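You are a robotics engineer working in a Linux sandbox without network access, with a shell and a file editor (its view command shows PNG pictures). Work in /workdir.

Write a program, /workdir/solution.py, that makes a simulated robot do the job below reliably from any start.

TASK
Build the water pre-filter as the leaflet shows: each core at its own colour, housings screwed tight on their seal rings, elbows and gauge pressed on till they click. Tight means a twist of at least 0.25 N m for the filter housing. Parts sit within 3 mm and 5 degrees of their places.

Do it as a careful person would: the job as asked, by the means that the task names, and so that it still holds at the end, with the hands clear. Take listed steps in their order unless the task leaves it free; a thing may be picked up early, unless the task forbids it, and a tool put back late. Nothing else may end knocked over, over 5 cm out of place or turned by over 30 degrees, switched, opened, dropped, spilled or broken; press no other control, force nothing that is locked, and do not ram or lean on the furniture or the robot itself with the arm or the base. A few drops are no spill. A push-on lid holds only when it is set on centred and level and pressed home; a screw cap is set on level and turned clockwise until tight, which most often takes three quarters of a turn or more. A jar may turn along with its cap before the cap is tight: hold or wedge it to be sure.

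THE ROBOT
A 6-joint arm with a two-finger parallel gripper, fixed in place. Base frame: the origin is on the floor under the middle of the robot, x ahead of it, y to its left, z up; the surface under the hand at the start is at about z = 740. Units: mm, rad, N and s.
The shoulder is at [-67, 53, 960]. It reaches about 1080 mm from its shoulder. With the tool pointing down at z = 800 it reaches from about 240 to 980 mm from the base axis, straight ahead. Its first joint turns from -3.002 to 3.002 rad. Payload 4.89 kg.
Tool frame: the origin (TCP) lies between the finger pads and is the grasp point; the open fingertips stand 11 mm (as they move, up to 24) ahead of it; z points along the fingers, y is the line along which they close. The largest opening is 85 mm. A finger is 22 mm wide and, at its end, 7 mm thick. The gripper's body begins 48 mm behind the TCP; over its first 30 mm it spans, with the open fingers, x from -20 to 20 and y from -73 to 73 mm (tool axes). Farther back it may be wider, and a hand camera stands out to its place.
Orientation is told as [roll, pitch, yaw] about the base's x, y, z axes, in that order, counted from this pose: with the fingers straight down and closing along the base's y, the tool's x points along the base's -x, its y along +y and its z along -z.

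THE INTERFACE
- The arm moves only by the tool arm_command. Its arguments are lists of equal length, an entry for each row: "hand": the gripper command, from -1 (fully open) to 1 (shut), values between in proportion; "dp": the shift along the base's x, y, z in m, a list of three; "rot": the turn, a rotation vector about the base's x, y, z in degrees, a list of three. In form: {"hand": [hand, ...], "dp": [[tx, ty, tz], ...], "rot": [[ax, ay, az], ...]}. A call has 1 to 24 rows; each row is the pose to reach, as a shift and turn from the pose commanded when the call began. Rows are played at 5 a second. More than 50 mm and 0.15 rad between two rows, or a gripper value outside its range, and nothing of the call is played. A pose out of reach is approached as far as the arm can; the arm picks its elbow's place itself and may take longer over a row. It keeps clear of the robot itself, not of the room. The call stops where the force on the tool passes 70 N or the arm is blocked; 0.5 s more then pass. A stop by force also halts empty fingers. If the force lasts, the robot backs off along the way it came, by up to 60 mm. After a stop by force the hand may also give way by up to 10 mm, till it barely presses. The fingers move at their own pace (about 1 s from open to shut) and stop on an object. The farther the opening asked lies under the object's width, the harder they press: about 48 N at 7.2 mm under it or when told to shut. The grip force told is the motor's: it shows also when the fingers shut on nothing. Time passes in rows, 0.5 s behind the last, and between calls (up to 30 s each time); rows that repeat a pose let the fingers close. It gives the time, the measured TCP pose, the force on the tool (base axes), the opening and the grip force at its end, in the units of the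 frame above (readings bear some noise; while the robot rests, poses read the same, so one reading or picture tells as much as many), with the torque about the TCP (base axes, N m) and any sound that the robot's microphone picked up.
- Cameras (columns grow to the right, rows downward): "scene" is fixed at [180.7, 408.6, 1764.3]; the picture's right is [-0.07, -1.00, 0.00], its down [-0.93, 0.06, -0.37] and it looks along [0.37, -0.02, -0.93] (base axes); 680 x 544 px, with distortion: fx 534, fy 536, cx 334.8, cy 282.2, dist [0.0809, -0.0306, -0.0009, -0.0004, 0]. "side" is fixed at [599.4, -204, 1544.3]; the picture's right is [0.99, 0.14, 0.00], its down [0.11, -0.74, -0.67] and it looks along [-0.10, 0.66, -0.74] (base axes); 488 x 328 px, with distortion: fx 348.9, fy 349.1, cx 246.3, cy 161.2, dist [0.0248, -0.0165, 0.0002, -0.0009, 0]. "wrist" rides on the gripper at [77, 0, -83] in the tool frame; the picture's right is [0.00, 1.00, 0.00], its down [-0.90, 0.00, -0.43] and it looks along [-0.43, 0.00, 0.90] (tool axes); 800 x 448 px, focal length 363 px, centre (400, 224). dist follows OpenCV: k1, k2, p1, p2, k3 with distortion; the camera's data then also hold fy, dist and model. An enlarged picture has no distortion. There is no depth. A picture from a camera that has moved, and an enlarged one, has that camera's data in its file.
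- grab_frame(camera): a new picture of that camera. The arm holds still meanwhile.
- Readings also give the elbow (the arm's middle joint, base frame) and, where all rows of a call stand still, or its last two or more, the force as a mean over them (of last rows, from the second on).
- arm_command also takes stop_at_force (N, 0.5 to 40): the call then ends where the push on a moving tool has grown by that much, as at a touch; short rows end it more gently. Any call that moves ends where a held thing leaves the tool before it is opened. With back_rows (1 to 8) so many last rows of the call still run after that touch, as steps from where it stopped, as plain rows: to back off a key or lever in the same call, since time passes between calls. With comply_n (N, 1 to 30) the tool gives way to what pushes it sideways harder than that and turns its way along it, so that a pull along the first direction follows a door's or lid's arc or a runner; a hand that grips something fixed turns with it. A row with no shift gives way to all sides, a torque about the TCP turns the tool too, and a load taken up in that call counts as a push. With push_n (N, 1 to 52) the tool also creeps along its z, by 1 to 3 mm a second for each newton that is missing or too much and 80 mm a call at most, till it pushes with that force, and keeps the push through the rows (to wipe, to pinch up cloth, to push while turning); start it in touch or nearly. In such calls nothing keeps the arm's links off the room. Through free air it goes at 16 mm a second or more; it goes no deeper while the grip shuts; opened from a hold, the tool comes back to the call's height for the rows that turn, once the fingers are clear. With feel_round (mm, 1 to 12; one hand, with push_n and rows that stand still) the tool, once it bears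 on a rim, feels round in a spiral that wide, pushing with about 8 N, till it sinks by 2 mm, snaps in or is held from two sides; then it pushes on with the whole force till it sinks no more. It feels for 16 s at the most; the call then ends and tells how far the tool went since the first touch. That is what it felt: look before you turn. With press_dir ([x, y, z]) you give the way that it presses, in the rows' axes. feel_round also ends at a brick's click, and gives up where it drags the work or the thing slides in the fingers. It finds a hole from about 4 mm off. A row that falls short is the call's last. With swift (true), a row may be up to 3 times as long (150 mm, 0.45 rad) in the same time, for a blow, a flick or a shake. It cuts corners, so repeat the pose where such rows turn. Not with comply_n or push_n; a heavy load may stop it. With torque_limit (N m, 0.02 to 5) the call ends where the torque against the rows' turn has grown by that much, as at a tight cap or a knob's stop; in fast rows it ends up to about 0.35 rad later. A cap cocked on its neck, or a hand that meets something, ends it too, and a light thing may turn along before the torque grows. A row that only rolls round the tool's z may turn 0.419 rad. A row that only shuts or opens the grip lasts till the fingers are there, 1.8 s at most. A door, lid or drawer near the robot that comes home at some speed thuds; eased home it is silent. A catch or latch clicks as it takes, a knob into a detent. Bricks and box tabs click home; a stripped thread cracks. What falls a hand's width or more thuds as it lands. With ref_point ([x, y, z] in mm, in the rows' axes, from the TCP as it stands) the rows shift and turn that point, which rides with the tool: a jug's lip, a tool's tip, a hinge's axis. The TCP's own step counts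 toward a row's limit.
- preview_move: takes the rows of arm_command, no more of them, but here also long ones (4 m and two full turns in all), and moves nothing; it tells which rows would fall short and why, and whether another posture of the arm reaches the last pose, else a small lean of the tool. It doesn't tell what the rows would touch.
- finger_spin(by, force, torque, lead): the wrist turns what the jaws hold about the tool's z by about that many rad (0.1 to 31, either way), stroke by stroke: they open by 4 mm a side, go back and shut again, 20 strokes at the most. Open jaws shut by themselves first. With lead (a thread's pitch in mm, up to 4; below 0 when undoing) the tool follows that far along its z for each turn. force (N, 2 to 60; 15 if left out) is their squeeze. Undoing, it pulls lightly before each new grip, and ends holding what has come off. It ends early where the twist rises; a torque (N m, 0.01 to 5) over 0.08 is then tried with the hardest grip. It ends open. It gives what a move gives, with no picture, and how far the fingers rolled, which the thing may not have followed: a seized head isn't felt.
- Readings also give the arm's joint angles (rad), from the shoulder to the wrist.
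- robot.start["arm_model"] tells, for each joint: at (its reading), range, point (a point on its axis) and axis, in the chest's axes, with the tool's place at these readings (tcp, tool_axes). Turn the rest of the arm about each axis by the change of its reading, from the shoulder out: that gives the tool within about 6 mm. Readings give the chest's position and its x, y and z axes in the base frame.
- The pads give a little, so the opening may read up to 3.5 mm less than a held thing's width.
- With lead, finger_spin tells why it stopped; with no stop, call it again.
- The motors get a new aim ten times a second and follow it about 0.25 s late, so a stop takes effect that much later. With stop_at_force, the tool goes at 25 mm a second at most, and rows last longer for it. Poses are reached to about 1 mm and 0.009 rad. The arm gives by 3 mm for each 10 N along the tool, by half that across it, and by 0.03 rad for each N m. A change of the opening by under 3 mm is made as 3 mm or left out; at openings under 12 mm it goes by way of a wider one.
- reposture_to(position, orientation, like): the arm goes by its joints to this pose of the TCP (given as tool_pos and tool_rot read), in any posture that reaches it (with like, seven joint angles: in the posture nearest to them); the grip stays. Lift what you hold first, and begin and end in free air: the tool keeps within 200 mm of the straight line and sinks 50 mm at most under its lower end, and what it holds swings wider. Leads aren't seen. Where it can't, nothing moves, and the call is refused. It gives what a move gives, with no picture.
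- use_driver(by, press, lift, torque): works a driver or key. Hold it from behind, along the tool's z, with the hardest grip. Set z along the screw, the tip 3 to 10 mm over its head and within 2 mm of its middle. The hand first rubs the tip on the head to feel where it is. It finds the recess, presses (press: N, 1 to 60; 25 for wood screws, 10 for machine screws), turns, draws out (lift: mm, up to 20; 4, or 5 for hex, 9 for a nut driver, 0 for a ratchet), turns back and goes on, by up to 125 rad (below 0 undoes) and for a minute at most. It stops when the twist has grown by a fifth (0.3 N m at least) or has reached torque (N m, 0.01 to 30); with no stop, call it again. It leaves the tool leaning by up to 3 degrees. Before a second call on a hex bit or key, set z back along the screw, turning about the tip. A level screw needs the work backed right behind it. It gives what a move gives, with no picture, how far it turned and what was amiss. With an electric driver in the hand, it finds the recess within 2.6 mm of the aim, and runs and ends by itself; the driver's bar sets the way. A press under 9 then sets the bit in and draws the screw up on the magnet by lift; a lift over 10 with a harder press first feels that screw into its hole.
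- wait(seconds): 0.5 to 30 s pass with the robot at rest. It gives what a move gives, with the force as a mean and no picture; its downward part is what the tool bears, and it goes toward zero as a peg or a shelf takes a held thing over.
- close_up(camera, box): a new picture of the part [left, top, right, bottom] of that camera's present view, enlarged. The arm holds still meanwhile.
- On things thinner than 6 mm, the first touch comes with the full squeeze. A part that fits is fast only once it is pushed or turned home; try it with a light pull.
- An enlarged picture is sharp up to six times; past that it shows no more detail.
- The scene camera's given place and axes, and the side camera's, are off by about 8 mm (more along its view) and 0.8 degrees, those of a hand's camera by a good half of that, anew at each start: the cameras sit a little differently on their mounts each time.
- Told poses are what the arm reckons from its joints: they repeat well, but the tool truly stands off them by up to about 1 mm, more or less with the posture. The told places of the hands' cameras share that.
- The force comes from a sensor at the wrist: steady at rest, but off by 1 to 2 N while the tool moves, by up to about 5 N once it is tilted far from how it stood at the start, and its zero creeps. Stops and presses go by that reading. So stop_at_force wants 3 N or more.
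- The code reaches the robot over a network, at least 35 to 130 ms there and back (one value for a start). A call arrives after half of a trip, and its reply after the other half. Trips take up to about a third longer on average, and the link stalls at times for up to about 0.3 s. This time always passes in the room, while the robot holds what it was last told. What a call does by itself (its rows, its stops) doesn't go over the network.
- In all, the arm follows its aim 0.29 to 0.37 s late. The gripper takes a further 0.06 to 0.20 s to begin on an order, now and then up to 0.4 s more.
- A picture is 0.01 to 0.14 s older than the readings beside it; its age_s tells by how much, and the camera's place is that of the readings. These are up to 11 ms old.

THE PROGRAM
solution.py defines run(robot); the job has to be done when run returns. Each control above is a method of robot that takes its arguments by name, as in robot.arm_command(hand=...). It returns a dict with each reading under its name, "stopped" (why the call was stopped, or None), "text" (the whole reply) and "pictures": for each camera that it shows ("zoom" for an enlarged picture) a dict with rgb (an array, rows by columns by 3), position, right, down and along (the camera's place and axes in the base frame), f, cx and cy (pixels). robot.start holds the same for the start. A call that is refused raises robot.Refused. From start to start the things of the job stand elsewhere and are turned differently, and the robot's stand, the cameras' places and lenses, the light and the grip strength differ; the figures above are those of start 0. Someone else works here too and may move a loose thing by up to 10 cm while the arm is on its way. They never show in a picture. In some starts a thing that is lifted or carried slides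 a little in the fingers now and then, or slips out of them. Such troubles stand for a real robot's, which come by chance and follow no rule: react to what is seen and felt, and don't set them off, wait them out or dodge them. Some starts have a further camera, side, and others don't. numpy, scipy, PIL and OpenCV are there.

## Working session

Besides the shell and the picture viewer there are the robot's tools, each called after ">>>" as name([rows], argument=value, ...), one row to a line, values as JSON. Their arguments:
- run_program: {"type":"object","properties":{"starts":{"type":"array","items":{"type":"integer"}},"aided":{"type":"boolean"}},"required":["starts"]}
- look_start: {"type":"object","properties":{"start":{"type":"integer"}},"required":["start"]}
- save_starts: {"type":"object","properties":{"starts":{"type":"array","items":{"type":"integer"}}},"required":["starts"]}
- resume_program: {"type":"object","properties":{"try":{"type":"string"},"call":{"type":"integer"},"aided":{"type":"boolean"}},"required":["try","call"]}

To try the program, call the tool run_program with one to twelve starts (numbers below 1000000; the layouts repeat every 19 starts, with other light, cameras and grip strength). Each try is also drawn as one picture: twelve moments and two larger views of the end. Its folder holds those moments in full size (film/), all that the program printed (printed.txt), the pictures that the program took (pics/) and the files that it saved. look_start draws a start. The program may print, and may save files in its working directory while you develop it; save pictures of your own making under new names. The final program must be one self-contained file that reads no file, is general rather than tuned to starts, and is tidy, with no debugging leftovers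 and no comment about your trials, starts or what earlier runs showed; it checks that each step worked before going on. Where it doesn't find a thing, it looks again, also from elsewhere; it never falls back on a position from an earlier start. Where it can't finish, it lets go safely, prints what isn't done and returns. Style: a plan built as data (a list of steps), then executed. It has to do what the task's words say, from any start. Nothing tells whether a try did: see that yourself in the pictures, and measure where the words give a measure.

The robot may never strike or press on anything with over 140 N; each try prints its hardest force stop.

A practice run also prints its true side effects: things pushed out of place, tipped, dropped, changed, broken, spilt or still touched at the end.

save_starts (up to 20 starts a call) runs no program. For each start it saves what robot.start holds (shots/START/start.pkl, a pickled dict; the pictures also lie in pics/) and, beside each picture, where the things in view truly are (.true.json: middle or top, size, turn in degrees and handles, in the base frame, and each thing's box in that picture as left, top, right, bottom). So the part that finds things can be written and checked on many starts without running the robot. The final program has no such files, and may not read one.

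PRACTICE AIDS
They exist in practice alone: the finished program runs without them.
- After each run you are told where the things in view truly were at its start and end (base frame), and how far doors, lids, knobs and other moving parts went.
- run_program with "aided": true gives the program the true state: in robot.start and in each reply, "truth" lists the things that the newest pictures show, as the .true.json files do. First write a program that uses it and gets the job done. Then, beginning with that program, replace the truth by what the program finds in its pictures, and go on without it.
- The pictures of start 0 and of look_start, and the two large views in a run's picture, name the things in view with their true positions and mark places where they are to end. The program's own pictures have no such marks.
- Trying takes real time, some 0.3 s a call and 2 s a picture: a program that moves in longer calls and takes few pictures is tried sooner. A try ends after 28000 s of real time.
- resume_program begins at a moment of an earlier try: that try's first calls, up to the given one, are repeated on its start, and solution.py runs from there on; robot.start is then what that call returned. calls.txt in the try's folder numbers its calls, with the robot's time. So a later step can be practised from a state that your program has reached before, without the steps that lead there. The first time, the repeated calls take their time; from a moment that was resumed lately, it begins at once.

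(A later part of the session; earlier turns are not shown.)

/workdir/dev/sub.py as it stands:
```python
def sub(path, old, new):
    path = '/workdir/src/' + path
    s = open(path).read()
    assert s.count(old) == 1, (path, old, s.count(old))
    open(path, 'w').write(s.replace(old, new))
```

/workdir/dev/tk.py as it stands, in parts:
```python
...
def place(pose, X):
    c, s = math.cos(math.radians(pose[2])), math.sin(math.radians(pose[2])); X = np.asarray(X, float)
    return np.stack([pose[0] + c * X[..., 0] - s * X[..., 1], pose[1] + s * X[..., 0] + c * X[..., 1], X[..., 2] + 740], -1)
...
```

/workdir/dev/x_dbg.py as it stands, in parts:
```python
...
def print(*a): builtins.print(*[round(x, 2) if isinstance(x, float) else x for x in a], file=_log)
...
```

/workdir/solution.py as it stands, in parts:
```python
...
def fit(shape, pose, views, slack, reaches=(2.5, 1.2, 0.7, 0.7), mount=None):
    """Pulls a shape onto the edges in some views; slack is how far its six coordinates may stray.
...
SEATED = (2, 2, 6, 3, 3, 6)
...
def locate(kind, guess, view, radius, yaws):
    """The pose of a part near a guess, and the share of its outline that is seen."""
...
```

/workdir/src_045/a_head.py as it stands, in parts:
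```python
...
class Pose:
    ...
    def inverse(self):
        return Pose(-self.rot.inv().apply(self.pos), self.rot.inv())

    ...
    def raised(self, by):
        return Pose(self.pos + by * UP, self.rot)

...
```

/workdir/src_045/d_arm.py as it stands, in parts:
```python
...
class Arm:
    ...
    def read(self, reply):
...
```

```bash
cd /workdir && cat src/f_job.py
```

```text
# ---------------------------------------------------------------------------- parts and steps

@dataclass(eq=False)
class Kind:
    """How one kind of part is found and held."""
    shape: Shape
    signature: tuple    # what makes it stand out in a picture, see spots()
    rest: float         # the height of its foot on its tray
    support: float      # the share of its outline that has to be seen
    opening: float      # of the fingers before the grip
    width: float        # of the part in the fingers
    squeeze: float      # the opening asked for in the grip
    depth: float        # how far the fingertips reach down from its top
    pusher: float = 0.0  # the opening at which the fingertips bear on its top
    asides: tuple = (0,)  # from its axis to the grasp point, along the closing line
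    sway: float = 2.0   # how far a picture may correct its tilt in the fingers
    yaws: tuple = (0,)  # the turns at which to look for it
    may_lean: bool = False
    falls: tuple = ()   # the ways in which it lies when it has fallen over,
    holds: tuple = ()   # and the places along its axis by which it may be taken then, the best first

    @property
    def is_fitting(self):
        """Fittings face a certain way, and click home."""
        return len(self.yaws) > 1


RINGS = Kind(RING, (redness, [(26, 14)], [([(12, 14), (38, 14)], 0.6)], 0.03),
             rest=12, support=0.7, opening=15, width=6, squeeze=0, depth=3.4, pusher=49.5,
             asides=(24.8, -24.8), may_lean=True)
CORES = Kind(CORE, (whiteness, [(10, 89), (14, 89)], [([(2, 89)], 0.5), ([(25, 89)], 0.6)], 0.04),
             rest=4, support=0.7, opening=56, width=36, squeeze=0, depth=30, pusher=18,
             falls=CORE_FALLS, holds=(62, 18, 40, 74))
HOUSINGS = Kind(HOUSING, (tint, [(18, 15), (18, 50), (18, 90)], [([(38, 15), (38, 90)], 0.55), ([(70, 50)], 0.75)], 0.02),
                rest=4, support=0.45, opening=76, width=56, squeeze=50, depth=24, sway=0.1,
                falls=HOUSING_FALLS, holds=(72, 30, 50))
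ELBOWS = Kind(ELBOW, (whiteness, [(5, 30)], [([(26, 30)], 0.85)], 0.1),
              rest=4, support=0.75, opening=45, width=28, squeeze=0, depth=15, yaws=range(0, 360, 12),
              falls=ELBOW_FALLS, holds=(25, 17, 31))
GAUGES = Kind(GAUGE, (whiteness, [(7, 40), (12, 40)], [([(24, 40)], 0.85)], 0.1),
              rest=4, support=0.65, opening=55, width=38, squeeze=0, depth=15, pusher=24, yaws=range(0, 360, 4),
              falls=GAUGE_FALLS, holds=(28, 35, 21))


@dataclass
class Step:
    """One part and its place. Turns are counted from the manifold's own yaw."""
    name: str
    kind: Kind
    place: tuple        # x and y on the manifold
    seat: float         # the height of its foot when it is home
    put_on: object      # the method of Builder that sets it there and lets go
    finish: object      # the method of Builder that makes sure that it is home
    hand_turns: tuple   # the hand's turns at which it has room there, the best first
    colour: str = None

    @property
    def home(self):
        return upright((*self.place, self.seat))


@dataclass
class Progress:
    """How far the present step has got."""
    source: Pose = None     # where the part was taken from
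    hand_turn: float = 0.0  # the hand's turn over the manifold
    delivered: bool = False
    turned: float = 0.0     # how far a housing has been screwed,
    sunk: float = 0.0       # and how far it has gone down meanwhile
    grasps: list = field(default_factory=list)  # the hand's poses in the grasps that were tried


# ---------------------------------------------------------------------------- building

CLEAR = TABLE + 160.0
SURVEY_HEIGHT = TABLE + 340.0
LIFT = 40.0
FARTHEST = 1060.0
UPSIDE_DOWN = 135.0
ATTEMPTS = 6
CLICK_FORCE = 56.0
TIGHT = 0.25
PITCH = 3.0
FULL_TURN = 360 * (BOSS_TOP - HOUSING_SEAT) / PITCH
SCREWING_OPENING = 68.0
# Places to look from, as azimuth and radius relative to the manifold.
OVER_MANIFOLD = (0, -70)
VIEWPOINTS = ((24, 70), (-24, 70), (22, -60), (-22, -60), OVER_MANIFOLD, (36, 20), (-32, -20), (24, 170), (-22, 150))


class Builder:
    """Fetches the parts and puts them on the manifold."""

    def __init__(self, robot):
        self.start_views = [View(picture) for picture in robot.start["pictures"].values()]
        self.arm = Arm(robot)
        self.eyes = Eyes(self.arm, robot.start["pictures"]["wrist"])
        self.viewpoints = list(VIEWPOINTS)
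        self.overviews = defaultdict(list)  # for each kind, the pictures in which its parts were found
        self.crowd = []     # the tall things near the last of them
        self.held = None    # the pose of the held part in the hand's frame
        self.progress = Progress()

    def prepare(self):
        """Finds the manifold, and calibrates the wrist camera on it."""
        self.eyes.manifold = find_manifold(self.start_views)
        for _ in range(ATTEMPTS):
            if self.eyes.manifold is not None and self.eyes.calibrate():
                return
            self.search_manifold(None)
        raise Trouble("the wrist camera could not be calibrated on the manifold")

    def do(self, step):
        """Carries out one step, and takes it up again where something went wrong."""
        self.progress, self.arm.clicked = Progress(), False
        for attempt in range(ATTEMPTS):
            try:
                if attempt:
                    self.recover(step, afresh=attempt % 2 == 0)
                if not self.progress.delivered:
                    if self.held is None:
                        self.fetch(step)
                    self.carry(step)
                    step.put_on(self, step)
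                    self.progress.delivered = True
                step.finish(self, step)
                self.clear()
                self.eyes.mounted += step.kind.shape.placed(step.home)
                return
            except Trouble:
                if attempt == ATTEMPTS - 1:
                    raise

    def fetch(self, step):
        part = self.find(step)
        if part is None and step.kind.falls and self.retrieve(step.kind):
            part = self.find(step)
        if part is None:
            raise Trouble("the part was not found")
        self.pick(step, part)

    def recover(self, step, afresh):
        """Gets the hand clear, and finds out where the part is: in the fingers, in its place or elsewhere."""
        over_place = apart(self.arm.pose.pos, self.target(step, 0)) < 40
        self.progress.delivered |= over_place and self.held is not None and not self.arm.grips()
        self.let_go(keep=self.holds(step.kind) and self.progress.source.tilt < 45 and not afresh)
        self.viewpoints.append(self.viewpoints.pop(0))
        self.viewpoints.sort(key=lambda viewpoint: viewpoint != OVER_MANIFOLD)
        if self.progress.delivered:
            self.go_over(step, lambda: self.pushing_hand(step, 0).at(CLEAR + 25))
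            self.progress.delivered = self.arm.clicked or self.progress.turned > 0 or self.seen_on(step) is not None

    def let_go(self, keep=False):
        """Clears the hand from the work. A held part, unless it is kept, goes back to where it was."""
        arm = self.arm
        arm.relax()
        if self.held is not None and arm.grips() and not arm.clicked:
            self.clear()
            if keep:
                return
            arm.approach(self.progress.source.raised(25) * self.held.inverse())
            arm.lower(45)
        arm.ease_off(1.0)
        self.release(arm.opening + 10 if arm.grips() else arm.width)
        self.clear()

    def clear(self):
        """Rises until the fingers, and what they hold, are above everything on the table."""
        self.arm.rise(CLEAR + (25 if self.held is None else -self.held.pos[2]))

    def target(self, step, height):
        return self.eyes.manifold((*step.place, height))

    # ------------------------------------------------------------------------ finding

    def survey(self, bearing, radius):
        """A picture from high above the table."""
        height = SURVEY_HEIGHT - (0 if self.held is None else self.held.pos[2])
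        if self.held is None:
            self.arm.width = FULL_OPENING
        self.arm.travel(hand_pose(at_height(min(radius, 860) * heading(bearing), height), bearing), height)
        return self.eyes.look()

    def search_manifold(self, last):
        """Looks for the manifold from high up: first in the direction of the hand, then to either side."""
        ahead = azimuth(self.arm.pose.pos)
        for turn in (0, -25, 25, -50, 50, -75):
            rough = find_manifold([self.survey(ahead + turn, 550)], last)
            if rough is not None:
                self.eyes.manifold = rough
                return
        raise Trouble("the manifold was not found")

    def on_manifold(self, point):
        x, y, _ = self.eyes.manifold.inverse()(point)
        return abs(x) < 165 and abs(y + 11) < 60

    def loose(self, view, kind):
        """The likely places of parts of a kind that are not on the manifold."""
        return [spot for spot in spots(view, kind.signature, 12) if not self.on_manifold(spot)]

    def find(self, step):
        """Looks for the standing part from one viewpoint after another. None if it is seen from none of them."""
        kind, middle = step.kind, self.eyes.manifold.pos
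        for viewpoint in list(self.viewpoints):
            view = self.survey(azimuth(middle) + viewpoint[0], apart(middle, (0, 0)) + viewpoint[1])
            self.eyes.find_manifold_moved(view, 12)
            view = self.eyes.behind_mounted(view, self.eyes.manifold, bosses=[])
            found = self.loose(view, kind)
            if kind is RINGS:   # one that has fallen onto the manifold is in the way, so it comes first
                found = sorted(spots(view, kind.signature, 5), key=self.on_manifold, reverse=True)
            for spot in found[:5]:
                guess = upright(at_height(spot, TABLE + kind.rest))
                part = self.eyes.recognise(step, guess, 9 + kind.shape.height / 7, kind.yaws)
                if part is not None:
                    self.viewpoints.sort(key=lambda other: other != viewpoint)
                    self.size_up(kind, part, view)
                    return part
        return None

    def size_up(self, kind, part, view):
        """Notes what stands around a part, from a picture that shows all of its surroundings."""
        if not view.inside(view.project(part.pos + circle(80, 0))).all():
            view = self.survey(azimuth(part.pos), apart(part.pos, (0, 0)))
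        tall = spots(view, CORES.signature, 3) + ([] if kind is RINGS else self.loose(view, kind)[:3])
        self.overviews[kind].append(view)
        self.crowd = [other for other in tall if apart(other, part.pos) > 30]

    # ------------------------------------------------------------------------ picking

    def merit(self, hand, kind, part):
        """How well a grasp keeps the camera and the fingers away from other things, and the wrist unturned."""
        others = self.crowd + [self.eyes.manifold((x, 0, 0)) for x in BOSSES.values()]
        finger = kind.opening / 2 + 7
        probes = [(-80, 0, 90), (60, 0, 90), (0, finger, 50), (0, -finger, 50)]
        spare = min(apart(hand((x, y, 0)), other) - need for x, y, need in probes for other in others)
        merit = min(spare, 0) - 0.1 * abs(self.arm.wrist(hand))
        if kind is RINGS:   # a leaning ring is best taken halfway up
            side = azimuth(hand.pos - part.pos)
            merit += 300 * footing(self.overviews[kind][-1], part, side)
            merit -= 300 * max(abs(part.axis @ heading(side)) - 0.05, 0)
        return merit

    def grasps(self, step, part):
        """Possible grasps of a part, the best first, as the hand's pose and its later turn over the manifold."""
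        kind = step.kind
        z = part.pos[2] + kind.shape.height - kind.depth + tip_length(kind.width)
        if kind.is_fitting:
            for turn in step.hand_turns:
                skew = math.radians(abs(wrap(2 * turn)) / 2)
                aside = (19 * math.cos(skew) + 8.5 * math.sin(skew) - 9) / 2 * np.sign(math.cos(math.radians(turn)))
                yaw = part.yaw + turn
                yield hand_pose(at_height(part.pos + aside * (kind is ELBOWS) * heading(yaw + 90), z), yaw), turn
            return
        for pitch in range(0, -30, -3):
            hands = [hand_pose(at_height(part.pos + aside * heading(yaw + 90), z), yaw, pitch)
                     for yaw in self.arm.bearing(part.pos) + np.arange(-120, 121, 5) for aside in kind.asides]
            for hand in sorted(hands, key=lambda hand: -self.merit(hand, kind, part)):
                for turn in step.hand_turns:
                    yield hand, turn

    def grasp(self, step, part):
        """The first grasp that the arm can lift from, with the wrist in its range here and over the manifold."""
        arm = self.arm
        for tried in (self.progress.grasps, []):
            for hand, turn in self.grasps(step, part):
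                there = hand_pose(self.target(step, 0), self.eyes.manifold.yaw + turn)
                wrist = max(abs(arm.wrist(hand)), abs(arm.wrist(there))) + hand.tilt / 2
                fresh = all(abs(wrap(2 * (hand.yaw - old.yaw))) > 34 or apart(hand.pos, old.pos) > 20 for old in tried)
                if fresh and wrist < WRIST_RANGE - 2 and arm.reaches(hand.raised(LIFT)):
                    return hand, turn
        raise Trouble("the part is out of reach")

    def pick(self, step, part):
        """Closes in on a part, looking at it anew on the way, and lifts it."""
        arm, kind = self.arm, step.kind
        arm.width = kind.opening
        hand, self.progress.hand_turn = self.grasp(step, part)
        place = upright(part.pos, part.yaw)
        grasp = place.inverse() * hand
        arm.travel(hand.at(CLEAR + 25), CLEAR + 25)
        unloaded = arm.force[2]
        for radius, above in ((14, kind.depth + 15 + part.tilt / 2), (6, 0)):
            part = self.eyes.recognise(step, part, radius)
            if part is None:
                raise Trouble("the part is no longer where it was")
            self.progress.grasps.append(hand)
            place = upright(part.pos, part.yaw if kind.is_fitting else place.yaw)
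            part = Pose(part.pos, part.lean * place.rot) if part.tilt > 3 else place
            arm.approach((place * grasp).raised(above))
        self.progress.source = place
        if kind is RINGS:
            part = self.reach_past(part)
        arm.grip(kind.squeeze)
        self.held = gripped = arm.pose.inverse() * part
        self.check_grip(kind)
        arm.rise(arm.aim.pos[2] + LIFT, 8)
        if kind is RINGS and unloaded - arm.force[2] > 2.3:    # a slat of the tray is pinched with it
            arm.glide(arm.aim.raised(2 - LIFT), 4.0)
            self.release(kind.opening)
            raise Trouble("something else comes up with the part")
        self.clear()
< truncated lines 305-343 >
...t(lead, (0, 0)) < FARTHEST and not self.on_manifold(lead):
                    leads.append(lead)
                    part = self.look_down(kind, lead)
                    if part is not None:
                        self.size_up(kind, part, view)
                        self.stand_up(kind, part)
                        return True
        return False

    def look_down(self, kind, spot):
        """The pose of a part that has fallen over near a spot, seen from two sides. None if there is none."""
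        over = at_height(min(apart(spot, (0, 0)) - 15, 860) * heading(azimuth(spot)), CLEAR + 70)
        self.arm.width, views = FULL_OPENING, []
        for turn in (-50, 50):
            self.arm.travel(hand_pose(over, azimuth(spot) + turn), over[2])
            view = self.eyes.look(circle(35 + kind.shape.height, TABLE, *spot[:2]))
            views.append(self.eyes.behind_mounted(view, self.eyes.manifold))
        part, support = locate_lying(kind, spot, views)
        return part if support > min(kind.support, 0.58) else None

    def stand_up(self, kind, part):
        """Lays a fallen part where the table is bare, and turns it upright there by up to a quarter turn at a time."""
        spot, middle = self.barest_spot(kind), self.eyes.manifold.pos
        self.take_lying(kind, part, [hand for hold in kind.holds for hand in self.across(kind, part, hold, 0)])
        self.set_down(kind, spot, 0)
        for _ in range(2):
            part = self.look_down(kind, spot)
            if part is None:
                raise Trouble("the part does not lie where it was laid")
            hands = self.across(kind, part, kind.holds[0], -30)
            if part.tilt < UPSIDE_DOWN:
                self.take_lying(kind, part, hands[:1])
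                self.set_down(kind, spot, part.tilt - 30)
                break
            self.take_lying(kind, part, hands)
            self.set_down(kind, spot, 60)
        self.viewpoints.insert(0, (azimuth(spot) - azimuth(middle), apart(spot, (0, 0)) - apart(middle, (0, 0))))

    def barest_spot(self, kind):
        """A place near the robot where the table is bare, with room to its left for the leaning hand."""
        def clutter(spot):
            pixels = view.project(upright(spot, self.arm.bearing(spot))(room))
            return np.where(view.sees(pixels), contrast(table, view.sample(pixels), np.array(ANY)), 0.3).mean()

        ahead = azimuth(self.eyes.manifold.pos)
        view = self.survey(ahead, 490)
        self.overviews[kind].append(view)
        table = view.colour(self.eyes.manifold(circle(170, 0)))
        room = box(range(-80, 81, 10), range(-80, 241, 10), [0])
        return min((at_height(radius * heading(ahead + turn), TABLE)
                    for radius in range(450, 651, 20) for turn in range(-40, 31, 4)), key=clutter)

    def across(self, kind, part, hold, pitch):
        """The two grasps across a fallen part at a place along its axis, with the fingertips just off the ground."""
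        ground = part(kind.shape.points)[:, 2].min()
        fingers = np.vstack(finger_solids(kind.width) + finger_solids(kind.opening))
        along = azimuth(part.axis if part.tilt < UPSIDE_DOWN else part.rot.apply((1, 0, 0)))
        hands = []
        for yaw in (along + 180, along):
            hand = hand_pose(part((0, 5 * (kind is ELBOWS), hold)), yaw, pitch)
            hand = self.arm.within_reach(hand.raised(LIFT)).raised(-LIFT)
            short = max(ground + 2 - hand(fingers)[:, 2].min(), 0)
            hands.append(Pose(hand.pos + short * (hand.axis + UP) / (hand.axis[2] + 1), hand.rot))
        return hands

    def take_lying(self, kind, part, hands):
        """Lifts a fallen part by the best of some grasps that the hand gets down to."""
        arm = self.arm
        arm.width = kind.opening - 3
        hands = [hand for hand in hands if abs(arm.wrist(hand)) < WRIST_RANGE - 2 - hand.tilt / 2]
        for hand in sorted(hands, key=lambda hand: -self.merit(hand, kind, part)):
            arm.travel(hand.at(CLEAR + 25), CLEAR + 25)
            if arm.glide(hand.raised(20), 5.0, stop_at_force=4) or arm.lower(20, 1.0):
                arm.ease_off(2.0)
            if arm.pose.pos[2] < hand.pos[2] + 5:
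                arm.grip(kind.squeeze)
                self.progress.source, self.held = part, arm.pose.inverse() * part
                arm.rise(arm.aim.pos[2] + LIFT, 8)
                if arm.grips():
                    return
                break
        raise Trouble("the hand does not get hold of the fallen part")

    def set_down(self, kind, spot, pitch):
        """Sets the held part down on the table, with the hand pitched to the left."""
        arm = self.arm
        hand = hand_pose(spot, arm.bearing(spot) + 90, pitch)
        hand = hand.raised(TABLE - (hand * self.held)(kind.shape.points)[:, 2].min())
        arm.travel(hand.at(CLEAR + 80), CLEAR + 80)
        arm.approach(hand.raised(10))
        if not arm.lower(20):
            raise Trouble("the part does not come down on the table")
        arm.ease_off(1.0)
        self.release(kind.opening)
        arm.rise(arm.aim.pos[2] + LIFT, 8)
        self.clear()

    # ------------------------------------------------------------------------ placing

    def foot(self):
        """The height of the held part's foot above the table."""
        return (self.arm.pose * self.held).pos[2] - TABLE

    def hand_over(self, step, height):
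        """The hand's pose that holds the part upright over its place."""
        turn = 0.0 if step.kind.is_fitting else self.progress.hand_turn + self.held.yaw
        return upright(self.target(step, height), self.eyes.manifold.yaw + turn) * self.held.inverse()

    def look_past(self, step):
        """A picture in which the part, held or in its place, is known to hide things."""
        view = self.eyes.look()
        part = self.eyes.manifold * step.home if self.held is None else self.arm.pose * self.held
        return view.behind(step.kind.shape.placed(part))

    def go_over(self, step, hand):
        """Goes to a pose of the hand that depends on the manifold, and follows the manifold if it has moved."""
        for _ in range(4):
            goal = hand()
            self.arm.move(hand_pose(goal.pos, goal.yaw))
            if self.held is not None:
                self.check_held(step.kind)
            if not self.eyes.follow_manifold(self.look_past(step)):
                self.search_manifold(self.eyes.manifold)
            elif apart(goal.pos, hand().pos) < 15:
                return
        raise Trouble("the manifold does not stay in its place")

    def carry(self, step):
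        self.go_over(step, lambda: self.hand_over(step, CLEAR - TABLE))

    def present(self, step, height):
        """Brings the part over its place with its foot at a height, and sees that it is there."""
        arm = self.arm
        for _ in range(3):
            arm.approach(self.hand_over(step, height))
            if step.kind is HOUSINGS:   # its clear rim can't be told from the ring right behind it
                self.check_grip(step.kind)
            else:
                self.check_held(step.kind)
            if not self.eyes.match_manifold(self.look_past(step), self.eyes.manifold, 3):
                raise Trouble("the manifold is no longer where it was")
            goal = self.hand_over(step, height)
            if np.linalg.norm(goal.pos - arm.pose.pos) < 4:
                arm.centre(goal)
                return
        raise Trouble("the part could not be brought over its place")

    def slide_on(self, step):
        """Lowers the held part over its peg until it bears on its seat; it feels round where it catches."""
        for _ in range(4):
            self.arm.lower(self.foot() - step.seat + 4)
            if self.foot() < step.seat + 4.5 or self.arm.clicked:
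                return
            self.arm.feel_round()
        raise Trouble("the part does not slide onto its peg")

    def release(self, opening):
        self.arm.grip(opening)
        self.held = None

    def put_ring(self, step):
        arm = self.arm
        self.present(step, BOSS_TOP + 13)
        if arm.lower(np.vstack(arm.fingers())[:, 2].min() - (TABLE + BOSS_TOP + 1.5)):
            arm.ease_off(1.5)
        self.release(10)

    def put_core(self, step):
        self.present(step, SPIGOT_TOP + 6)
        self.slide_on(step)
        self.release(50)

    def put_housing(self, step):
        self.present(step, BOSS_TOP + 8)
        self.arm.lower(self.foot() - HOUSING_SEAT)
        self.release(SCREWING_OPENING)

    def put_fitting(self, step):
        self.present(step, NIPPLE_TOP + 7)
        self.slide_on(step)
        self.arm.press(CLICK_FORCE, 7)
        self.release(step.kind.opening)

    # ------------------------------------------------------------------------ finishing

    def pushing_hand(self, step, above):
        """The hand's pose with its fingertips over the top of the seated part."""
        height = step.seat + step.kind.shape.height + tip_length(step.kind.pusher) + above
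        return hand_pose(self.target(step, height), self.eyes.manifold.yaw + self.progress.hand_turn)

    def seen_on(self, step):
        """How the part sits relative to its place, seen from just above. None if it is not there."""
        eyes, shape = self.eyes, step.kind.shape
        self.arm.rise(self.pushing_hand(step, 35).pos[2], 10)
        eyes.match_manifold(self.look_past(step), eyes.manifold, 5)
        place = eyes.manifold * step.home
        view = eyes.look_at(shape, place, 12)
        if step.kind.may_lean:
            fits = [locate(step.kind, place.raised(8), view, 6, step.kind.yaws)]
        else:
            fits = (fit(shape, place.raised(lift), [view], SEATED, (4, 2.5, 1.2, 0.7)) for lift in (0, 6, 12))
        return next((place.inverse() * part for part, support in fits if support > step.kind.support - 0.1), None)

    def is_home(self, step, part):
        if step.kind.is_fitting:
            return self.arm.clicked and (part is None or abs(part.yaw) < 5)
        return part is not None and np.linalg.norm(part.pos) < 3 and part.tilt < 5

    def settle(self, step):
        """Checks that the part is home, and helps it there with the fingertips if it is not."""
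        part = self.seen_on(step)
        remedies = [self.draw_over, self.draw_over] if step.kind is RINGS else []
        for remedy in remedies + [self.press_home]:
            if part is not None and not self.is_home(step, part):
                remedy(step, part)
                part = self.seen_on(step)
        if not self.is_home(step, part):
            raise Trouble("the part does not sit home")

    def nearest_turn(self, turn):
        """A turn of the hand over the manifold, or its opposite if that leaves the wrist more in the middle."""
        unturned = self.arm.bearing(self.arm.pose.pos) - self.eyes.manifold.yaw
        return unturned + wrap(2 * (turn - unturned)) / 2

    def draw_over(self, step, ring):
        """Reaches into a cocked ring, astride the spigot, and draws its high side out over the edge of the boss."""
        arm, yaw, low = self.arm, self.eyes.manifold.yaw, azimuth(ring.axis)
        arm.grip(16)
        middle = self.target(step, BOSS_TOP + 1.5 + tip_length(arm.width))
        arm.approach(hand_pose(middle + apart(ring.pos, (0, 0)) * heading(yaw + low), yaw + self.nearest_turn(low)))
        arm.glide(Pose(middle - 8 * heading(yaw + low), arm.aim.rot), 1.0, stop_at_force=8)

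    def press_home(self, step, part):
        arm = self.arm
        if step.kind is RINGS:  # one finger comes down on its high side
            self.progress.hand_turn = self.nearest_turn(azimuth(part.axis) + 90)
        above = max(part.pos[2], 0) + part.tilt / 2 + 5
        arm.grip(step.kind.pusher)
        arm.approach(self.pushing_hand(step, above))
        arm.lower(above + 2, CREEP / 2)
        arm.press(CLICK_FORCE if step.kind.is_fitting else 15, above)

    def regrip(self, step, wrist=WRIST_RANGE - 1):
        """Takes the housing anew, with the wrist wound back."""
        arm = self.arm
        arm.grip(SCREWING_OPENING)
        arm.aim = arm.pose
        top = BOSS_TOP + HOUSING.height - PITCH * min(self.progress.turned, FULL_TURN) / 360
        middle = self.target(step, top - HOUSINGS.depth + tip_length(HOUSINGS.width))
        hand = hand_pose(middle, arm.bearing(middle) + wrist)
        if arm.pose.pos[2] > middle[2] + 15:
            arm.approach(hand)
        arm.move(hand)
        arm.grip(HOUSINGS.squeeze)
        self.check_grip(HOUSINGS)

    def restart_thread(self, step):
        """Centres a housing that has missed its thread, lifts it above the thread's start and sets it on again."""
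        self.progress.turned = self.progress.sunk = 0.0
        self.regrip(step, WRIST_RANGE - 91)
        self.regrip(step)
        self.arm.glide(self.arm.aim.raised(15), 1.0, stop_at_force=4)
        self.arm.lower(15)
        self.regrip(step)

    def stroke(self, angles, **options):
        """Turns the housing by some rows, and keeps count of how far it went. True if it was stopped."""
        arm, before = self.arm, self.arm.pose
        stopped = arm.turn(angles, **options)
        self.progress.turned += arm.wrist(before) - arm.wrist(arm.pose)
        self.progress.sunk += before.pos[2] - arm.pose.pos[2]
        return stopped

    def tighten(self):
        """Turns on by small steps, in which the pads may slip now and then. True once the twist is high enough."""
        twists = [0.0, 0.0]
        while len(twists) < 22 and self.arm.wrist(self.arm.aim) > 2 - WRIST_RANGE:
            self.stroke([0.75, 0.75, 0, 0])
            twists = sorted(twists + [self.arm.twist])
            if twists[-2] > 2.2 * TIGHT or twists[-1] > 3.3 * TIGHT:
                break
        return twists[-2] > 1.6 * TIGHT or twists[-1] > 3.3 * TIGHT

    def screw(self, step):
        """Turns the housing clockwise, stroke by stroke, and more slowly towards the end, until it is tight."""
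        arm, progress = self.arm, self.progress
        self.regrip(step)
        for _ in range(30):
            room, brisk = arm.wrist(arm.aim) + WRIST_RANGE, FULL_TURN - 100 - progress.turned
            if progress.turned > 300 and progress.sunk < 0.5 * PITCH * progress.turned / 360:
                self.restart_thread(step)
            elif room < 12:
                self.regrip(step)
            else:
                pace, room = (20, min(room, brisk)) if brisk > 25 else (5, room)
                count = min(math.ceil(room / pace), 24)
                if self.stroke([min(room / count, pace)] * count, push_n=8, torque_limit=0.3) and self.tighten():
                    break
        else:
            raise Trouble("the housing does not get tight")
        arm.grip(SCREWING_OPENING)
        arm.aim = arm.pose
        if progress.sunk < BOSS_TOP - HOUSING_SEAT - 3:
            raise Trouble("the housing binds before it is down")
```

```bash
cd /workdir && cat dev/t38.py; echo ------; cat dev/t37.py; tail -c 200 src/d_arm.py | cat -A | tail -5; head -5 src/e_cell.py | cat -A
```

```text
exec(open('/workdir/dev/lib.py').read())
from multiprocessing import Pool
import re
d=json.load(open('/workdir/start0/pics/000_wrist.json'))
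CAM=upright((134.5,530.5,1081.6)).inverse()*Pose(np.array(d['position'],float),Rotation.from_matrix(np.column_stack([d['right'],d['down'],d['along']])))
def one(a):
    f,res=a; v=loadv(f); place=Pose(v.extra[0],Rotation.from_quat(v.extra[1])); old=v.cover.copy(); v.cover[:]=0
    hand=v.told*CAM.inverse(); th=place(THREAD-[0,0,34])
    op=min((0,10,16,49.5),key=lambda o:(v.behind([hand(p) for p in finger_solids(o)]+[th]).cover!=old).sum())
    v=v.behind([hand(p) for p in finger_solids(op)])
    p,s=locate(RINGS,place.raised(8),v,6,(0,)); p=place.inverse()*p
    red=redness(v.sample(v.project(place(circle(21.5,15))))[None])[0]
    return f[14:],res,round(s,2),round(p.tilt),p.pos.round(1),int((red>.1).sum())
jobs=[]
for r in sorted(glob.glob('/workdir/runs/04[2-9]_start*')+glob.glob('/workdir/runs/050*')):
    first=None
    for l in open(r+'/log.txt'):
        if 'RING seen_on' in l and first is None: first=l.split()[0]
        if l.startswith('  on ') and first:
            n=[float(x) for x in re.findall(r'-?\d+\.\d*',l)]
            jobs.append((f'{r}/{first}','none' if not n else 'home' if np.linalg.norm(n[:3])<3 and n[3]<5 else f'off{n[3]:.0f}')); first=None
with Pool(2) as p: R=p.map(one,jobs)
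from collections import Counter
print(Counter((r[1][:3],r[2]>.85 and r[3]>12,r[5]>0) for r in R))
H=[r for r in R if r[1]=='home']; print('home support',np.percentile([r[2] for r in H],[0,10,50,90,100]),'tilt',np.percentile([r[3] for r in H],[0,50,90,100]))
print('home miss',np.percentile([np.linalg.norm(r[4]) for r in H],[50,90,100]))
print('none',[(r[0],r[2],r[3]) for r in R if r[1]=='none' and r[3]<=12 or r[1]=='none' and r[2]<=.85])
------
exec(open('/workdir/dev/lib.py').read())
from multiprocessing import Pool
K={'CORE':CORES,'HOUSING':HOUSINGS}
def one(f):
    a=loadv(f[:-3]); b=loadv(f[:-3].replace('/l','/m')); spot,p,q,s,T=a.extra; k=K[f.split('_')[-1][:-3]]
    P,s2=locate_lying(k,spot,[a,b]); O=Pose(p,Rotation.from_quat(q))
    return f'{f[14:-3]} old {s:.2f} new {s2:.2f} moved {np.linalg.norm(P(k.shape.middle)-O(k.shape.middle)):.0f} axis {P.axis@O.axis:.2f}'
fs=sorted(glob.glob('/workdir/runs/045_start*/l*_CORE.vw')+glob.glob('/workdir/runs/044_start*/l*_HOUSING.vw')+glob.glob('/workdir/runs/045_start[15][14]*/l*_HOUSING.vw'))
with Pool(2) as p:
    for o in p.imap(one,fs): print(o,flush=True)
        return self.opening > 2.4 and self.squeeze > 3$
$
    def fingers(self):$
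        return [self.pose(points) for points in finger_solids(self.opening)]$
$
$
$
# ---------------------------------------------------------------------------- looking$
$
# How far a fitted pose may stray from what is expected: shifts along and turns about x, y, z.$
```

```bash
cd /workdir && python - <<'E'
s=open('src/d_arm.py').read().rstrip('\n')+'\n'; open('src/d_arm.py','w').write(s)
s=open('dev/t38.py').read()
s+="""
O=[r for r in R if r[1][:3]=='off']; print('cocked support',np.percentile([r[2] for r in O],[0,5,10,50,100]), len(O))
print('low cocked',[(r[0],r[1],r[2],r[3]) for r in O if r[2]<=.72])
N=[r for r in R if r[1]=='none']; print('none',sorted((r[2],r[3],r[5]) for r in N))
"""
open('dev/t39.py','w').write(s)
E
dev/build.sh; time python dev/t39.py
```

```text
multiprocessing.pool.RemoteTraceback: 
"""
Traceback (most recent call last):
  File "/workdir/dev/t39.py", line 8, in one
    hand=v.told*CAM.inverse(); th=place(THREAD-[0,0,34])
                                        ^^^^^^
NameError: name 'THREAD' is not defined
"""

The above exception was the direct cause of the following exception:

Traceback (most recent call last):
  File "/workdir/dev/t39.py", line 22, in <module>
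    with Pool(2) as p: R=p.map(one,jobs)
                         ~~~~~^^^^^^^^^^
NameError: name 'THREAD' is not defined

real	0m0.695s
user	0m0.843s
sys	0m0.117s
```

```bash
cd /workdir && grep -n "THREAD" -r dev/*.py src_045/*.py 2>/dev/null | head; ls -d src_* dev/src_* 2>/dev/null; cat src/b_shapes.py | sed -n 1,94p
```

```text
dev/final_039.py:155:THREAD = lathe([(23.2, 34), (23.2, 48)])
dev/final_039.py:157:               for points in (lathe([(33, 22), (33, 32)]), THREAD, lathe([(5.8, 48), (5.8, 68)]))]
dev/final_039.py:1235:            view = view.behind([eyes.manifold(THREAD + [*step.place, 0])])
dev/t38.py:8:    hand=v.told*CAM.inverse(); th=place(THREAD-[0,0,34])
dev/t39.py:8:    hand=v.told*CAM.inverse(); th=place(THREAD-[0,0,34])
src_045/b_shapes.py:64:THREAD = lathe([(23.2, 34), (23.2, 48)])
src_045/b_shapes.py:66:               for points in (lathe([(33, 22), (33, 32)]), THREAD, lathe([(5.8, 48), (5.8, 68)]))]
src_045/f_job.py:535:            view = view.behind([eyes.manifold(THREAD + [*step.place, 0])])
src_019
src_025
src_026
src_032
src_038
src_039
src_045
src_wip40

# ---------------------------------------------------------------------------- shapes

# The colour that rises from the inside of an edge to its outside, as weights of red, green, blue.
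ANY, UNSURE = (0.0, 0.0, 0.0), (np.nan,) * 3
BLUER, LESS_BLUE, LESS_RED = (-1.0, 0.0, 1.0), (1.5, 0.0, -1.5), (-1.0, 1.0, 0.0)
LIGHTER, DARKER = (0.33, 0.33, 0.33), (-0.33, -0.33, -0.33)


def circle(radius, z, x=0.0, y=0.0, count=48):
    angles = np.arange(count) * 2 * np.pi / count
    return np.column_stack([x + radius * np.cos(angles), y + radius * np.sin(angles), np.full(count, z)])


def lathe(profile, x=0.0, y=0.0):
    """The points of a turned solid, from pairs of radius and height."""
    return np.vstack([circle(radius, z, x, y) for radius, z in profile])


def box(xs, ys, zs):
    return np.array([(x, y, z) for x in xs for y in ys for z in zs], float)


@dataclass
class Shape:
    """Convex solids and flat marks, each as (points, colour change at its edge)."""
    solids: list
    marks: list = field(default_factory=list)
    spacing: float = 1.5
    rough: "Shape" = None   # a plainer, round shape by which it is found first
    twins: tuple = ()       # the turns after which it looks much the same

    @cached_property
    def points(self):
        return np.vstack([points for points, _ in self.solids + self.marks])

    @property
    def height(self):
        return self.points[:, 2].max()

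    @property
    def middle(self):
        return UP * self.height / 2

    def lying(self, tilt, roll):
        """The pose of the shape when it has fallen over, with its middle above the origin."""
        rot = Rotation.from_euler("zy", [roll, tilt], degrees=True)
        return Pose(-at_height(rot.apply(self.middle), rot.apply(self.points)[:, 2].min()), rot)

    def placed(self, pose):
        return [pose(points) for points, _ in self.solids]


BOSSES = {"white": -82.0, "orange": 0.0, "black": 82.0}
NIPPLES = {"IN": (-143.0, 0.0), "OUT": (143.0, 0.0), "GAUGE": (-138.0, -46.0)}
LABEL_Y, DECK = -49.0, 22.0
RING_SEAT, HOUSING_SEAT, BOSS_TOP, SPIGOT_TOP = 34.0, 39.0, 48.0, 68.0
NIPPLE_SEAT, NIPPLE_TOP = 28.0, 42.0

MANIFOLD = Shape(
    [(lathe(profile, x, y), BLUER) for x, y in NIPPLES.values()
     for profile in ([(11, 22), (11, 27), (10, 28)], [(4.7, 28), (4.7, 41.3), (4.0, 42)])],
    [(box((x - 25, x + 25), (LABEL_Y - 11, LABEL_Y + 11), [DECK]), BLUER) for x in BOSSES.values()], 2.0)
BOSS_SOLIDS = [lathe(profile, x) for x in BOSSES.values()
               for profile in ([(33, 22), (33, 32)], [(23.2, 34), (23.2, 48)], [(5.8, 48), (5.8, 68)])]
RING = Shape([(lathe([(27.3, 0), (28.1, 1.3), (28.1, 4.1), (27.3, 5.4)]), LESS_RED)])
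CORE = Shape([(lathe([(17.2, 0), (17.9, 0.7), (17.9, 3.2)]), ANY),
              (lathe([(17.4, 3.2), (17.4, 81)]), ANY),
              (lathe([(17.9, 81), (17.9, 84.1), (17.2, 84.8)]), ANY)], [(circle(6.6, 84), LIGHTER)])
HOUSING = Shape([(lathe([(29, 0), (29, 16)]), LESS_BLUE), (lathe([(28.5, 20), (28.5, 88)]), LESS_BLUE),
                 (lathe([(26.8, 16), (27.1, 95.5), (24.9, 100)]), LESS_BLUE)], spacing=2.0)
COLLET = lathe([(8.1, 0), (8.8, 0.7), (8.8, 3.4)])
ELBOW = Shape([(COLLET, ANY),
               (lathe([(9, 3.4), (9.8, 4.2), (9.8, 14.8), (9, 16.3)]), ANY),
               (lathe([(9, 14.8), (9, 30.2), (8.25, 32.4), (7.4, 33.4)]), ANY),
               (lathe([(8.5, 0), (8.5, 18), (7.8, 18.75)])[:, [0, 2, 1]] + 25 * UP, ANY),
               (lathe([(6.8, 18.75), (6.8, 21.3), (6.1, 22)])[:, [0, 2, 1]] + 25 * UP, ANY)], spacing=0.8)
TICKS = [about_z(90 + 27 * i).apply(box((12.5, 15.7), (-0.4, 0.4), [36])) for i in range(-5, 5)]
NEEDLE = about_z(-135).apply(box((3, 15.6), (-0.4, 0.4), [36]))
DIAL = (circle(17.5, 36), DARKER)
GAUGE = Shape([(COLLET, ANY), (lathe([(9, 3.4), (9.8, 4.2), (9.8, 20.6)]), ANY),
               (lathe([(18.9, 20.6), (18.9, 34)]), ANY), (lathe([(19.9, 33), (19.9, 36)]), UNSURE)],
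              [(mark, LIGHTER) for mark in TICKS + [NEEDLE, circle(1.75, 36)]], 0.5,
              Shape([], [DIAL, (circle(1.75, 36), LIGHTER)]), (-54, -27, 27, 54))

# The ways in which a part lies when it has fallen over: what is seen of it then, its tilt and its roll.
FALLEN_ELBOW = Shape(ELBOW.solids[1:4], [(collet, LESS_BLUE) for collet, _ in ELBOW.solids[::4]], 1.0)
FALLEN_GAUGE = Shape([(points, ANY) for points, _ in GAUGE.solids[1:]], [(COLLET, LESS_BLUE)], 1.0)
CORE_FALLS = [(replace(CORE, marks=[]), 90, 0)]
HOUSING_FALLS = [(HOUSING, tilt, 0) for tilt in (80, 90, 102)]
ELBOW_FALLS = [(FALLEN_ELBOW, *fall) for fall in ((90, 0), (90, 180), (90, 90), (180, 0))]
GAUGE_FALLS = [(replace(FALLEN_GAUGE, marks=FALLEN_GAUGE.marks + [DIAL]), 68, 0),
               (FALLEN_GAUGE, 92, 0), (FALLEN_GAUGE, 180, 0)]
```

```bash
cd /workdir && sed -i '1a THREAD = lathe([(23.2, 34), (23.2, 48)])' dev/t39.py && time python dev/t39.py
```

```text
Counter({('off', True, True): 141, ('hom', False, True): 67, ('hom', np.False_, False): 37, ('non', np.False_, False): 8, ('non', True, True): 5})
home support [0.77 0.82 0.85 0.9  1.  ] tilt [0. 1. 2. 4.]
home miss [0.94 1.18 1.54]
none [('047_start16/f075_RING', np.float64(0.4), 13), ('047_start7/f073_RING', np.float64(0.59), 17), ('047_start7/f088_RING', np.float64(0.53), 7), ('048_start11/f114_RING', np.float64(0.56), 7), ('048_start11/f130_RING', np.float64(0.54), 8), ('048_start16/f113_RING', np.float64(0.43), 18), ('048_start16/f128_RING', np.float64(0.43), 14), ('048_start7/f113_RING', np.float64(0.53), 9)]
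cocked support [0.95 0.99 1.   1.   1.  ] 141
low cocked []
none [(np.float64(0.4), 13, 0), (np.float64(0.43), 14, 0), (np.float64(0.43), 18, 0), (np.float64(0.53), 7, 0), (np.float64(0.53), 9, 0), (np.float64(0.54), 8, 0), (np.float64(0.56), 7, 0), (np.float64(0.59), 17, 0), (np.float64(0.96), 18, 27), (np.float64(0.96), 19, 27), (np.float64(0.97), 26, 17), (np.float64(0.98), 16, 26), (np.float64(1.0), 19, 29)]
real	0m23.623s
user	0m44.167s
sys	0m1.165s
```

```bash
cd /workdir && python - <<'E'
exec(open('/workdir/dev/sub.py').read())
sub('f_job.py','''        if step.kind.may_lean:
            fits = [locate(step.kind, place.raised(8), view, 6, step.kind.yaws)]
        else:
            fits = (fit(shape, place.raised(lift), [view], SEATED, (4, 2.5, 1.2, 0.7)) for lift in (0, 6, 12))
        return next((place.inverse() * part for part, support in fits if support > step.kind.support - 0.1), None)
''','''        if step.kind.may_lean:
            part, support = locate(step.kind, place.raised(8), view, 6, step.kind.yaws)
            return place.inverse() * part if support > step.kind.support else None
        fits = (fit(shape, place.raised(lift), [view], SEATED, (4, 2.5, 1.2, 0.7)) for lift in (0, 6, 12))
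        return next((place.inverse() * part for part, support in fits if support > step.kind.support - 0.1), None)
''')
E
dev/build.sh; wc -l solution.py; python - <<'E'
import re
s=open('/workdir/solution.py').read()
print(len(re.findall(r'\n\n\n\n',s)), max(len(l) for l in s.split('\n')))
E
cat src/a_head.py src/g_plan.py; sed -n 300,345p src/f_job.py
```

```text
1545 solution.py
0 122
"""Builds the water pre-filter: rings, cores, housings, elbows and gauge go onto the manifold.

Lengths are in mm, angles in degrees, forces in N and twists in N m. Every part is found by
fitting its outline to camera pictures: on its tray, again in the fingers, and at last in its place.
"""
import copy
import math
from collections import defaultdict
from dataclasses import dataclass, field, replace
from functools import cached_property

import cv2
import numpy as np
from scipy.ndimage import maximum_filter, minimum_filter
from scipy.optimize import least_squares
from scipy.spatial.transform import Rotation

TABLE = 740.0
UP = np.array([0.0, 0.0, 1.0])


class Trouble(Exception):
    """A step did not work."""


def wrap(angle):
    return (angle + 180.0) % 360.0 - 180.0


def heading(yaw):
    return np.array([math.cos(math.radians(yaw)), math.sin(math.radians(yaw)), 0.0])


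def azimuth(point):
    return math.degrees(math.atan2(point[1], point[0]))


def about_z(yaw):
    return Rotation.from_euler("z", yaw, degrees=True)


def at_height(point, z):
    return np.array([point[0], point[1], z], float)


def apart(a, b):
    """The level distance between two points."""
    return math.hypot(a[0] - b[0], a[1] - b[1])


@dataclass
class Pose:
    pos: np.ndarray
    rot: Rotation

    def __call__(self, points):
        return self.rot.apply(np.array(points, float)) + self.pos

    def __mul__(self, other):
        return Pose(self(other.pos), self.rot * other.rot)

    def inverse(self):
        return Pose(-self.rot.inv().apply(self.pos), self.rot.inv())

    def moved(self, change, pivot=(0, 0, 0)):
        """Shifted by change[:3] and turned by change[3:] about a point of its own."""
        rot = Rotation.from_rotvec(change[3:6], degrees=True) * self.rot
        return Pose(self(pivot) + change[:3] - rot.apply(np.array(pivot, float)), rot)

    def raised(self, by):
        return Pose(self.pos + by * UP, self.rot)

    def at(self, z):
        return Pose(at_height(self.pos, z), self.rot)

    @property
    def axis(self):
        return self.rot.apply(UP)

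    @property
    def yaw(self):
        """The turn about the vertical that, followed by the lean, gives the orientation."""
        _, _, z, w = self.rot.as_quat()
        return wrap(2 * math.degrees(math.atan2(z, w)))

    @property
    def lean(self):
        return self.rot * about_z(-self.yaw)

    @property
    def tilt(self):
        return math.degrees(self.lean.magnitude())


def upright(pos, yaw=0.0):
    return Pose(np.array(pos, float), about_z(yaw))



# ---------------------------------------------------------------------------- the plan

LABEL_SIDE = (90, 65, 115)
PLAN = (
    [Step(f"seal ring at the {colour} label", RINGS, (x, 0), RING_SEAT, Builder.put_ring, Builder.settle, LABEL_SIDE)
     for colour, x in BOSSES.items()]
    + [Step(f"{colour} core", CORES, (x, 0), BOSS_TOP, Builder.put_core, Builder.settle, LABEL_SIDE, colour)
       for colour, x in BOSSES.items()]
    + [Step(f"housing over the {colour} core", HOUSINGS, (x, 0), HOUSING_SEAT, Builder.put_housing, Builder.screw,
            LABEL_SIDE) for colour, x in BOSSES.items()]
    + [Step(name, kind, NIPPLES[port], NIPPLE_SEAT, Builder.put_fitting, Builder.settle, hand_turns)
       for name, kind, port, hand_turns in (("elbow at IN", ELBOWS, "IN", (0, 20, -20)),
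                                            ("elbow at OUT", ELBOWS, "OUT", (180, 160, 200)),
                                            ("pressure gauge", GAUGES, "GAUGE", (65, 85, 45)))])


def run(robot):
    builder = Builder(robot)
    to_do = list(PLAN)
    try:
        builder.prepare()
        while to_do:
            builder.do(to_do[0])
            print("Done:", to_do.pop(0).name)
    except Trouble as trouble:
        print(f"Stopped, as {trouble}. Not done: {', '.join(step.name for step in to_do)}.")
    try:
        builder.let_go()
        builder.arm.rise(SURVEY_HEIGHT)
    except Trouble as trouble:
        print(f"The hand is not clear, as {trouble}.")
        if kind is RINGS and unloaded - arm.force[2] > 2.3:    # a slat of the tray is pinched with it
            arm.glide(arm.aim.raised(2 - LIFT), 4.0)
            self.release(kind.opening)
            raise Trouble("something else comes up with the part")
        self.clear()
        self.check_held(kind)
        if gripped.pos[2] - self.held.pos[2] > max(kind.depth / 2, 8):
            self.let_go()
            raise Trouble("the part has slid too far down in the fingers")

    def reach_past(self, ring):
        """Draws a ring aside till the fingers are clear of its slats, and reaches down past it. Gives its new pose."""
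        arm, start = self.arm, self.arm.pose.pos
        arm.glide(Pose(arm.aim.pos + 11 * heading(azimuth(start - ring.pos)), arm.aim.rot), 2.0, stop_at_force=4)
        if arm.lower(7):
            arm.ease_off(0.7)
        return Pose(ring.pos + at_height(arm.pose.pos - start, 0), ring.rot)

    def holds(self, kind):
        return self.arm.grips() and abs(self.arm.opening - kind.width) < 3.6

    def check_grip(self, kind):
        if not self.holds(kind):
            raise Trouble("the part is not in the fingers")

    def check_held(self, kind):
        """Sees how the part sits in the fingers now."""
        self.check_grip(kind)
        held = self.eyes.in_fingers(kind, self.held)
        if held is None:
            raise Trouble("the part is not seen in the fingers")
        self.held = held

    # ------------------------------------------------------------------------ parts that have fallen over

    def retrieve(self, kind):
        """Looks where the table has changed for a part that has fallen over, and stands it up. True if there is one."""
        leads = []
        for before in self.overviews[kind][::-1]:
            self.arm.travel(before.told * self.eyes.camera.inverse(), CLEAR + 25)
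            view = self.eyes.behind_mounted(self.eyes.look(), self.eyes.manifold)
            for lead in changes(before, view, kind.shape.height)[:8]:
                fresh = all(apart(lead, other) > 15 for other in leads)
                if fresh and apart(lead, (0, 0)) < FARTHEST and not self.on_manifold(lead):
                    leads.append(lead)
                    part = self.look_down(kind, lead)
```

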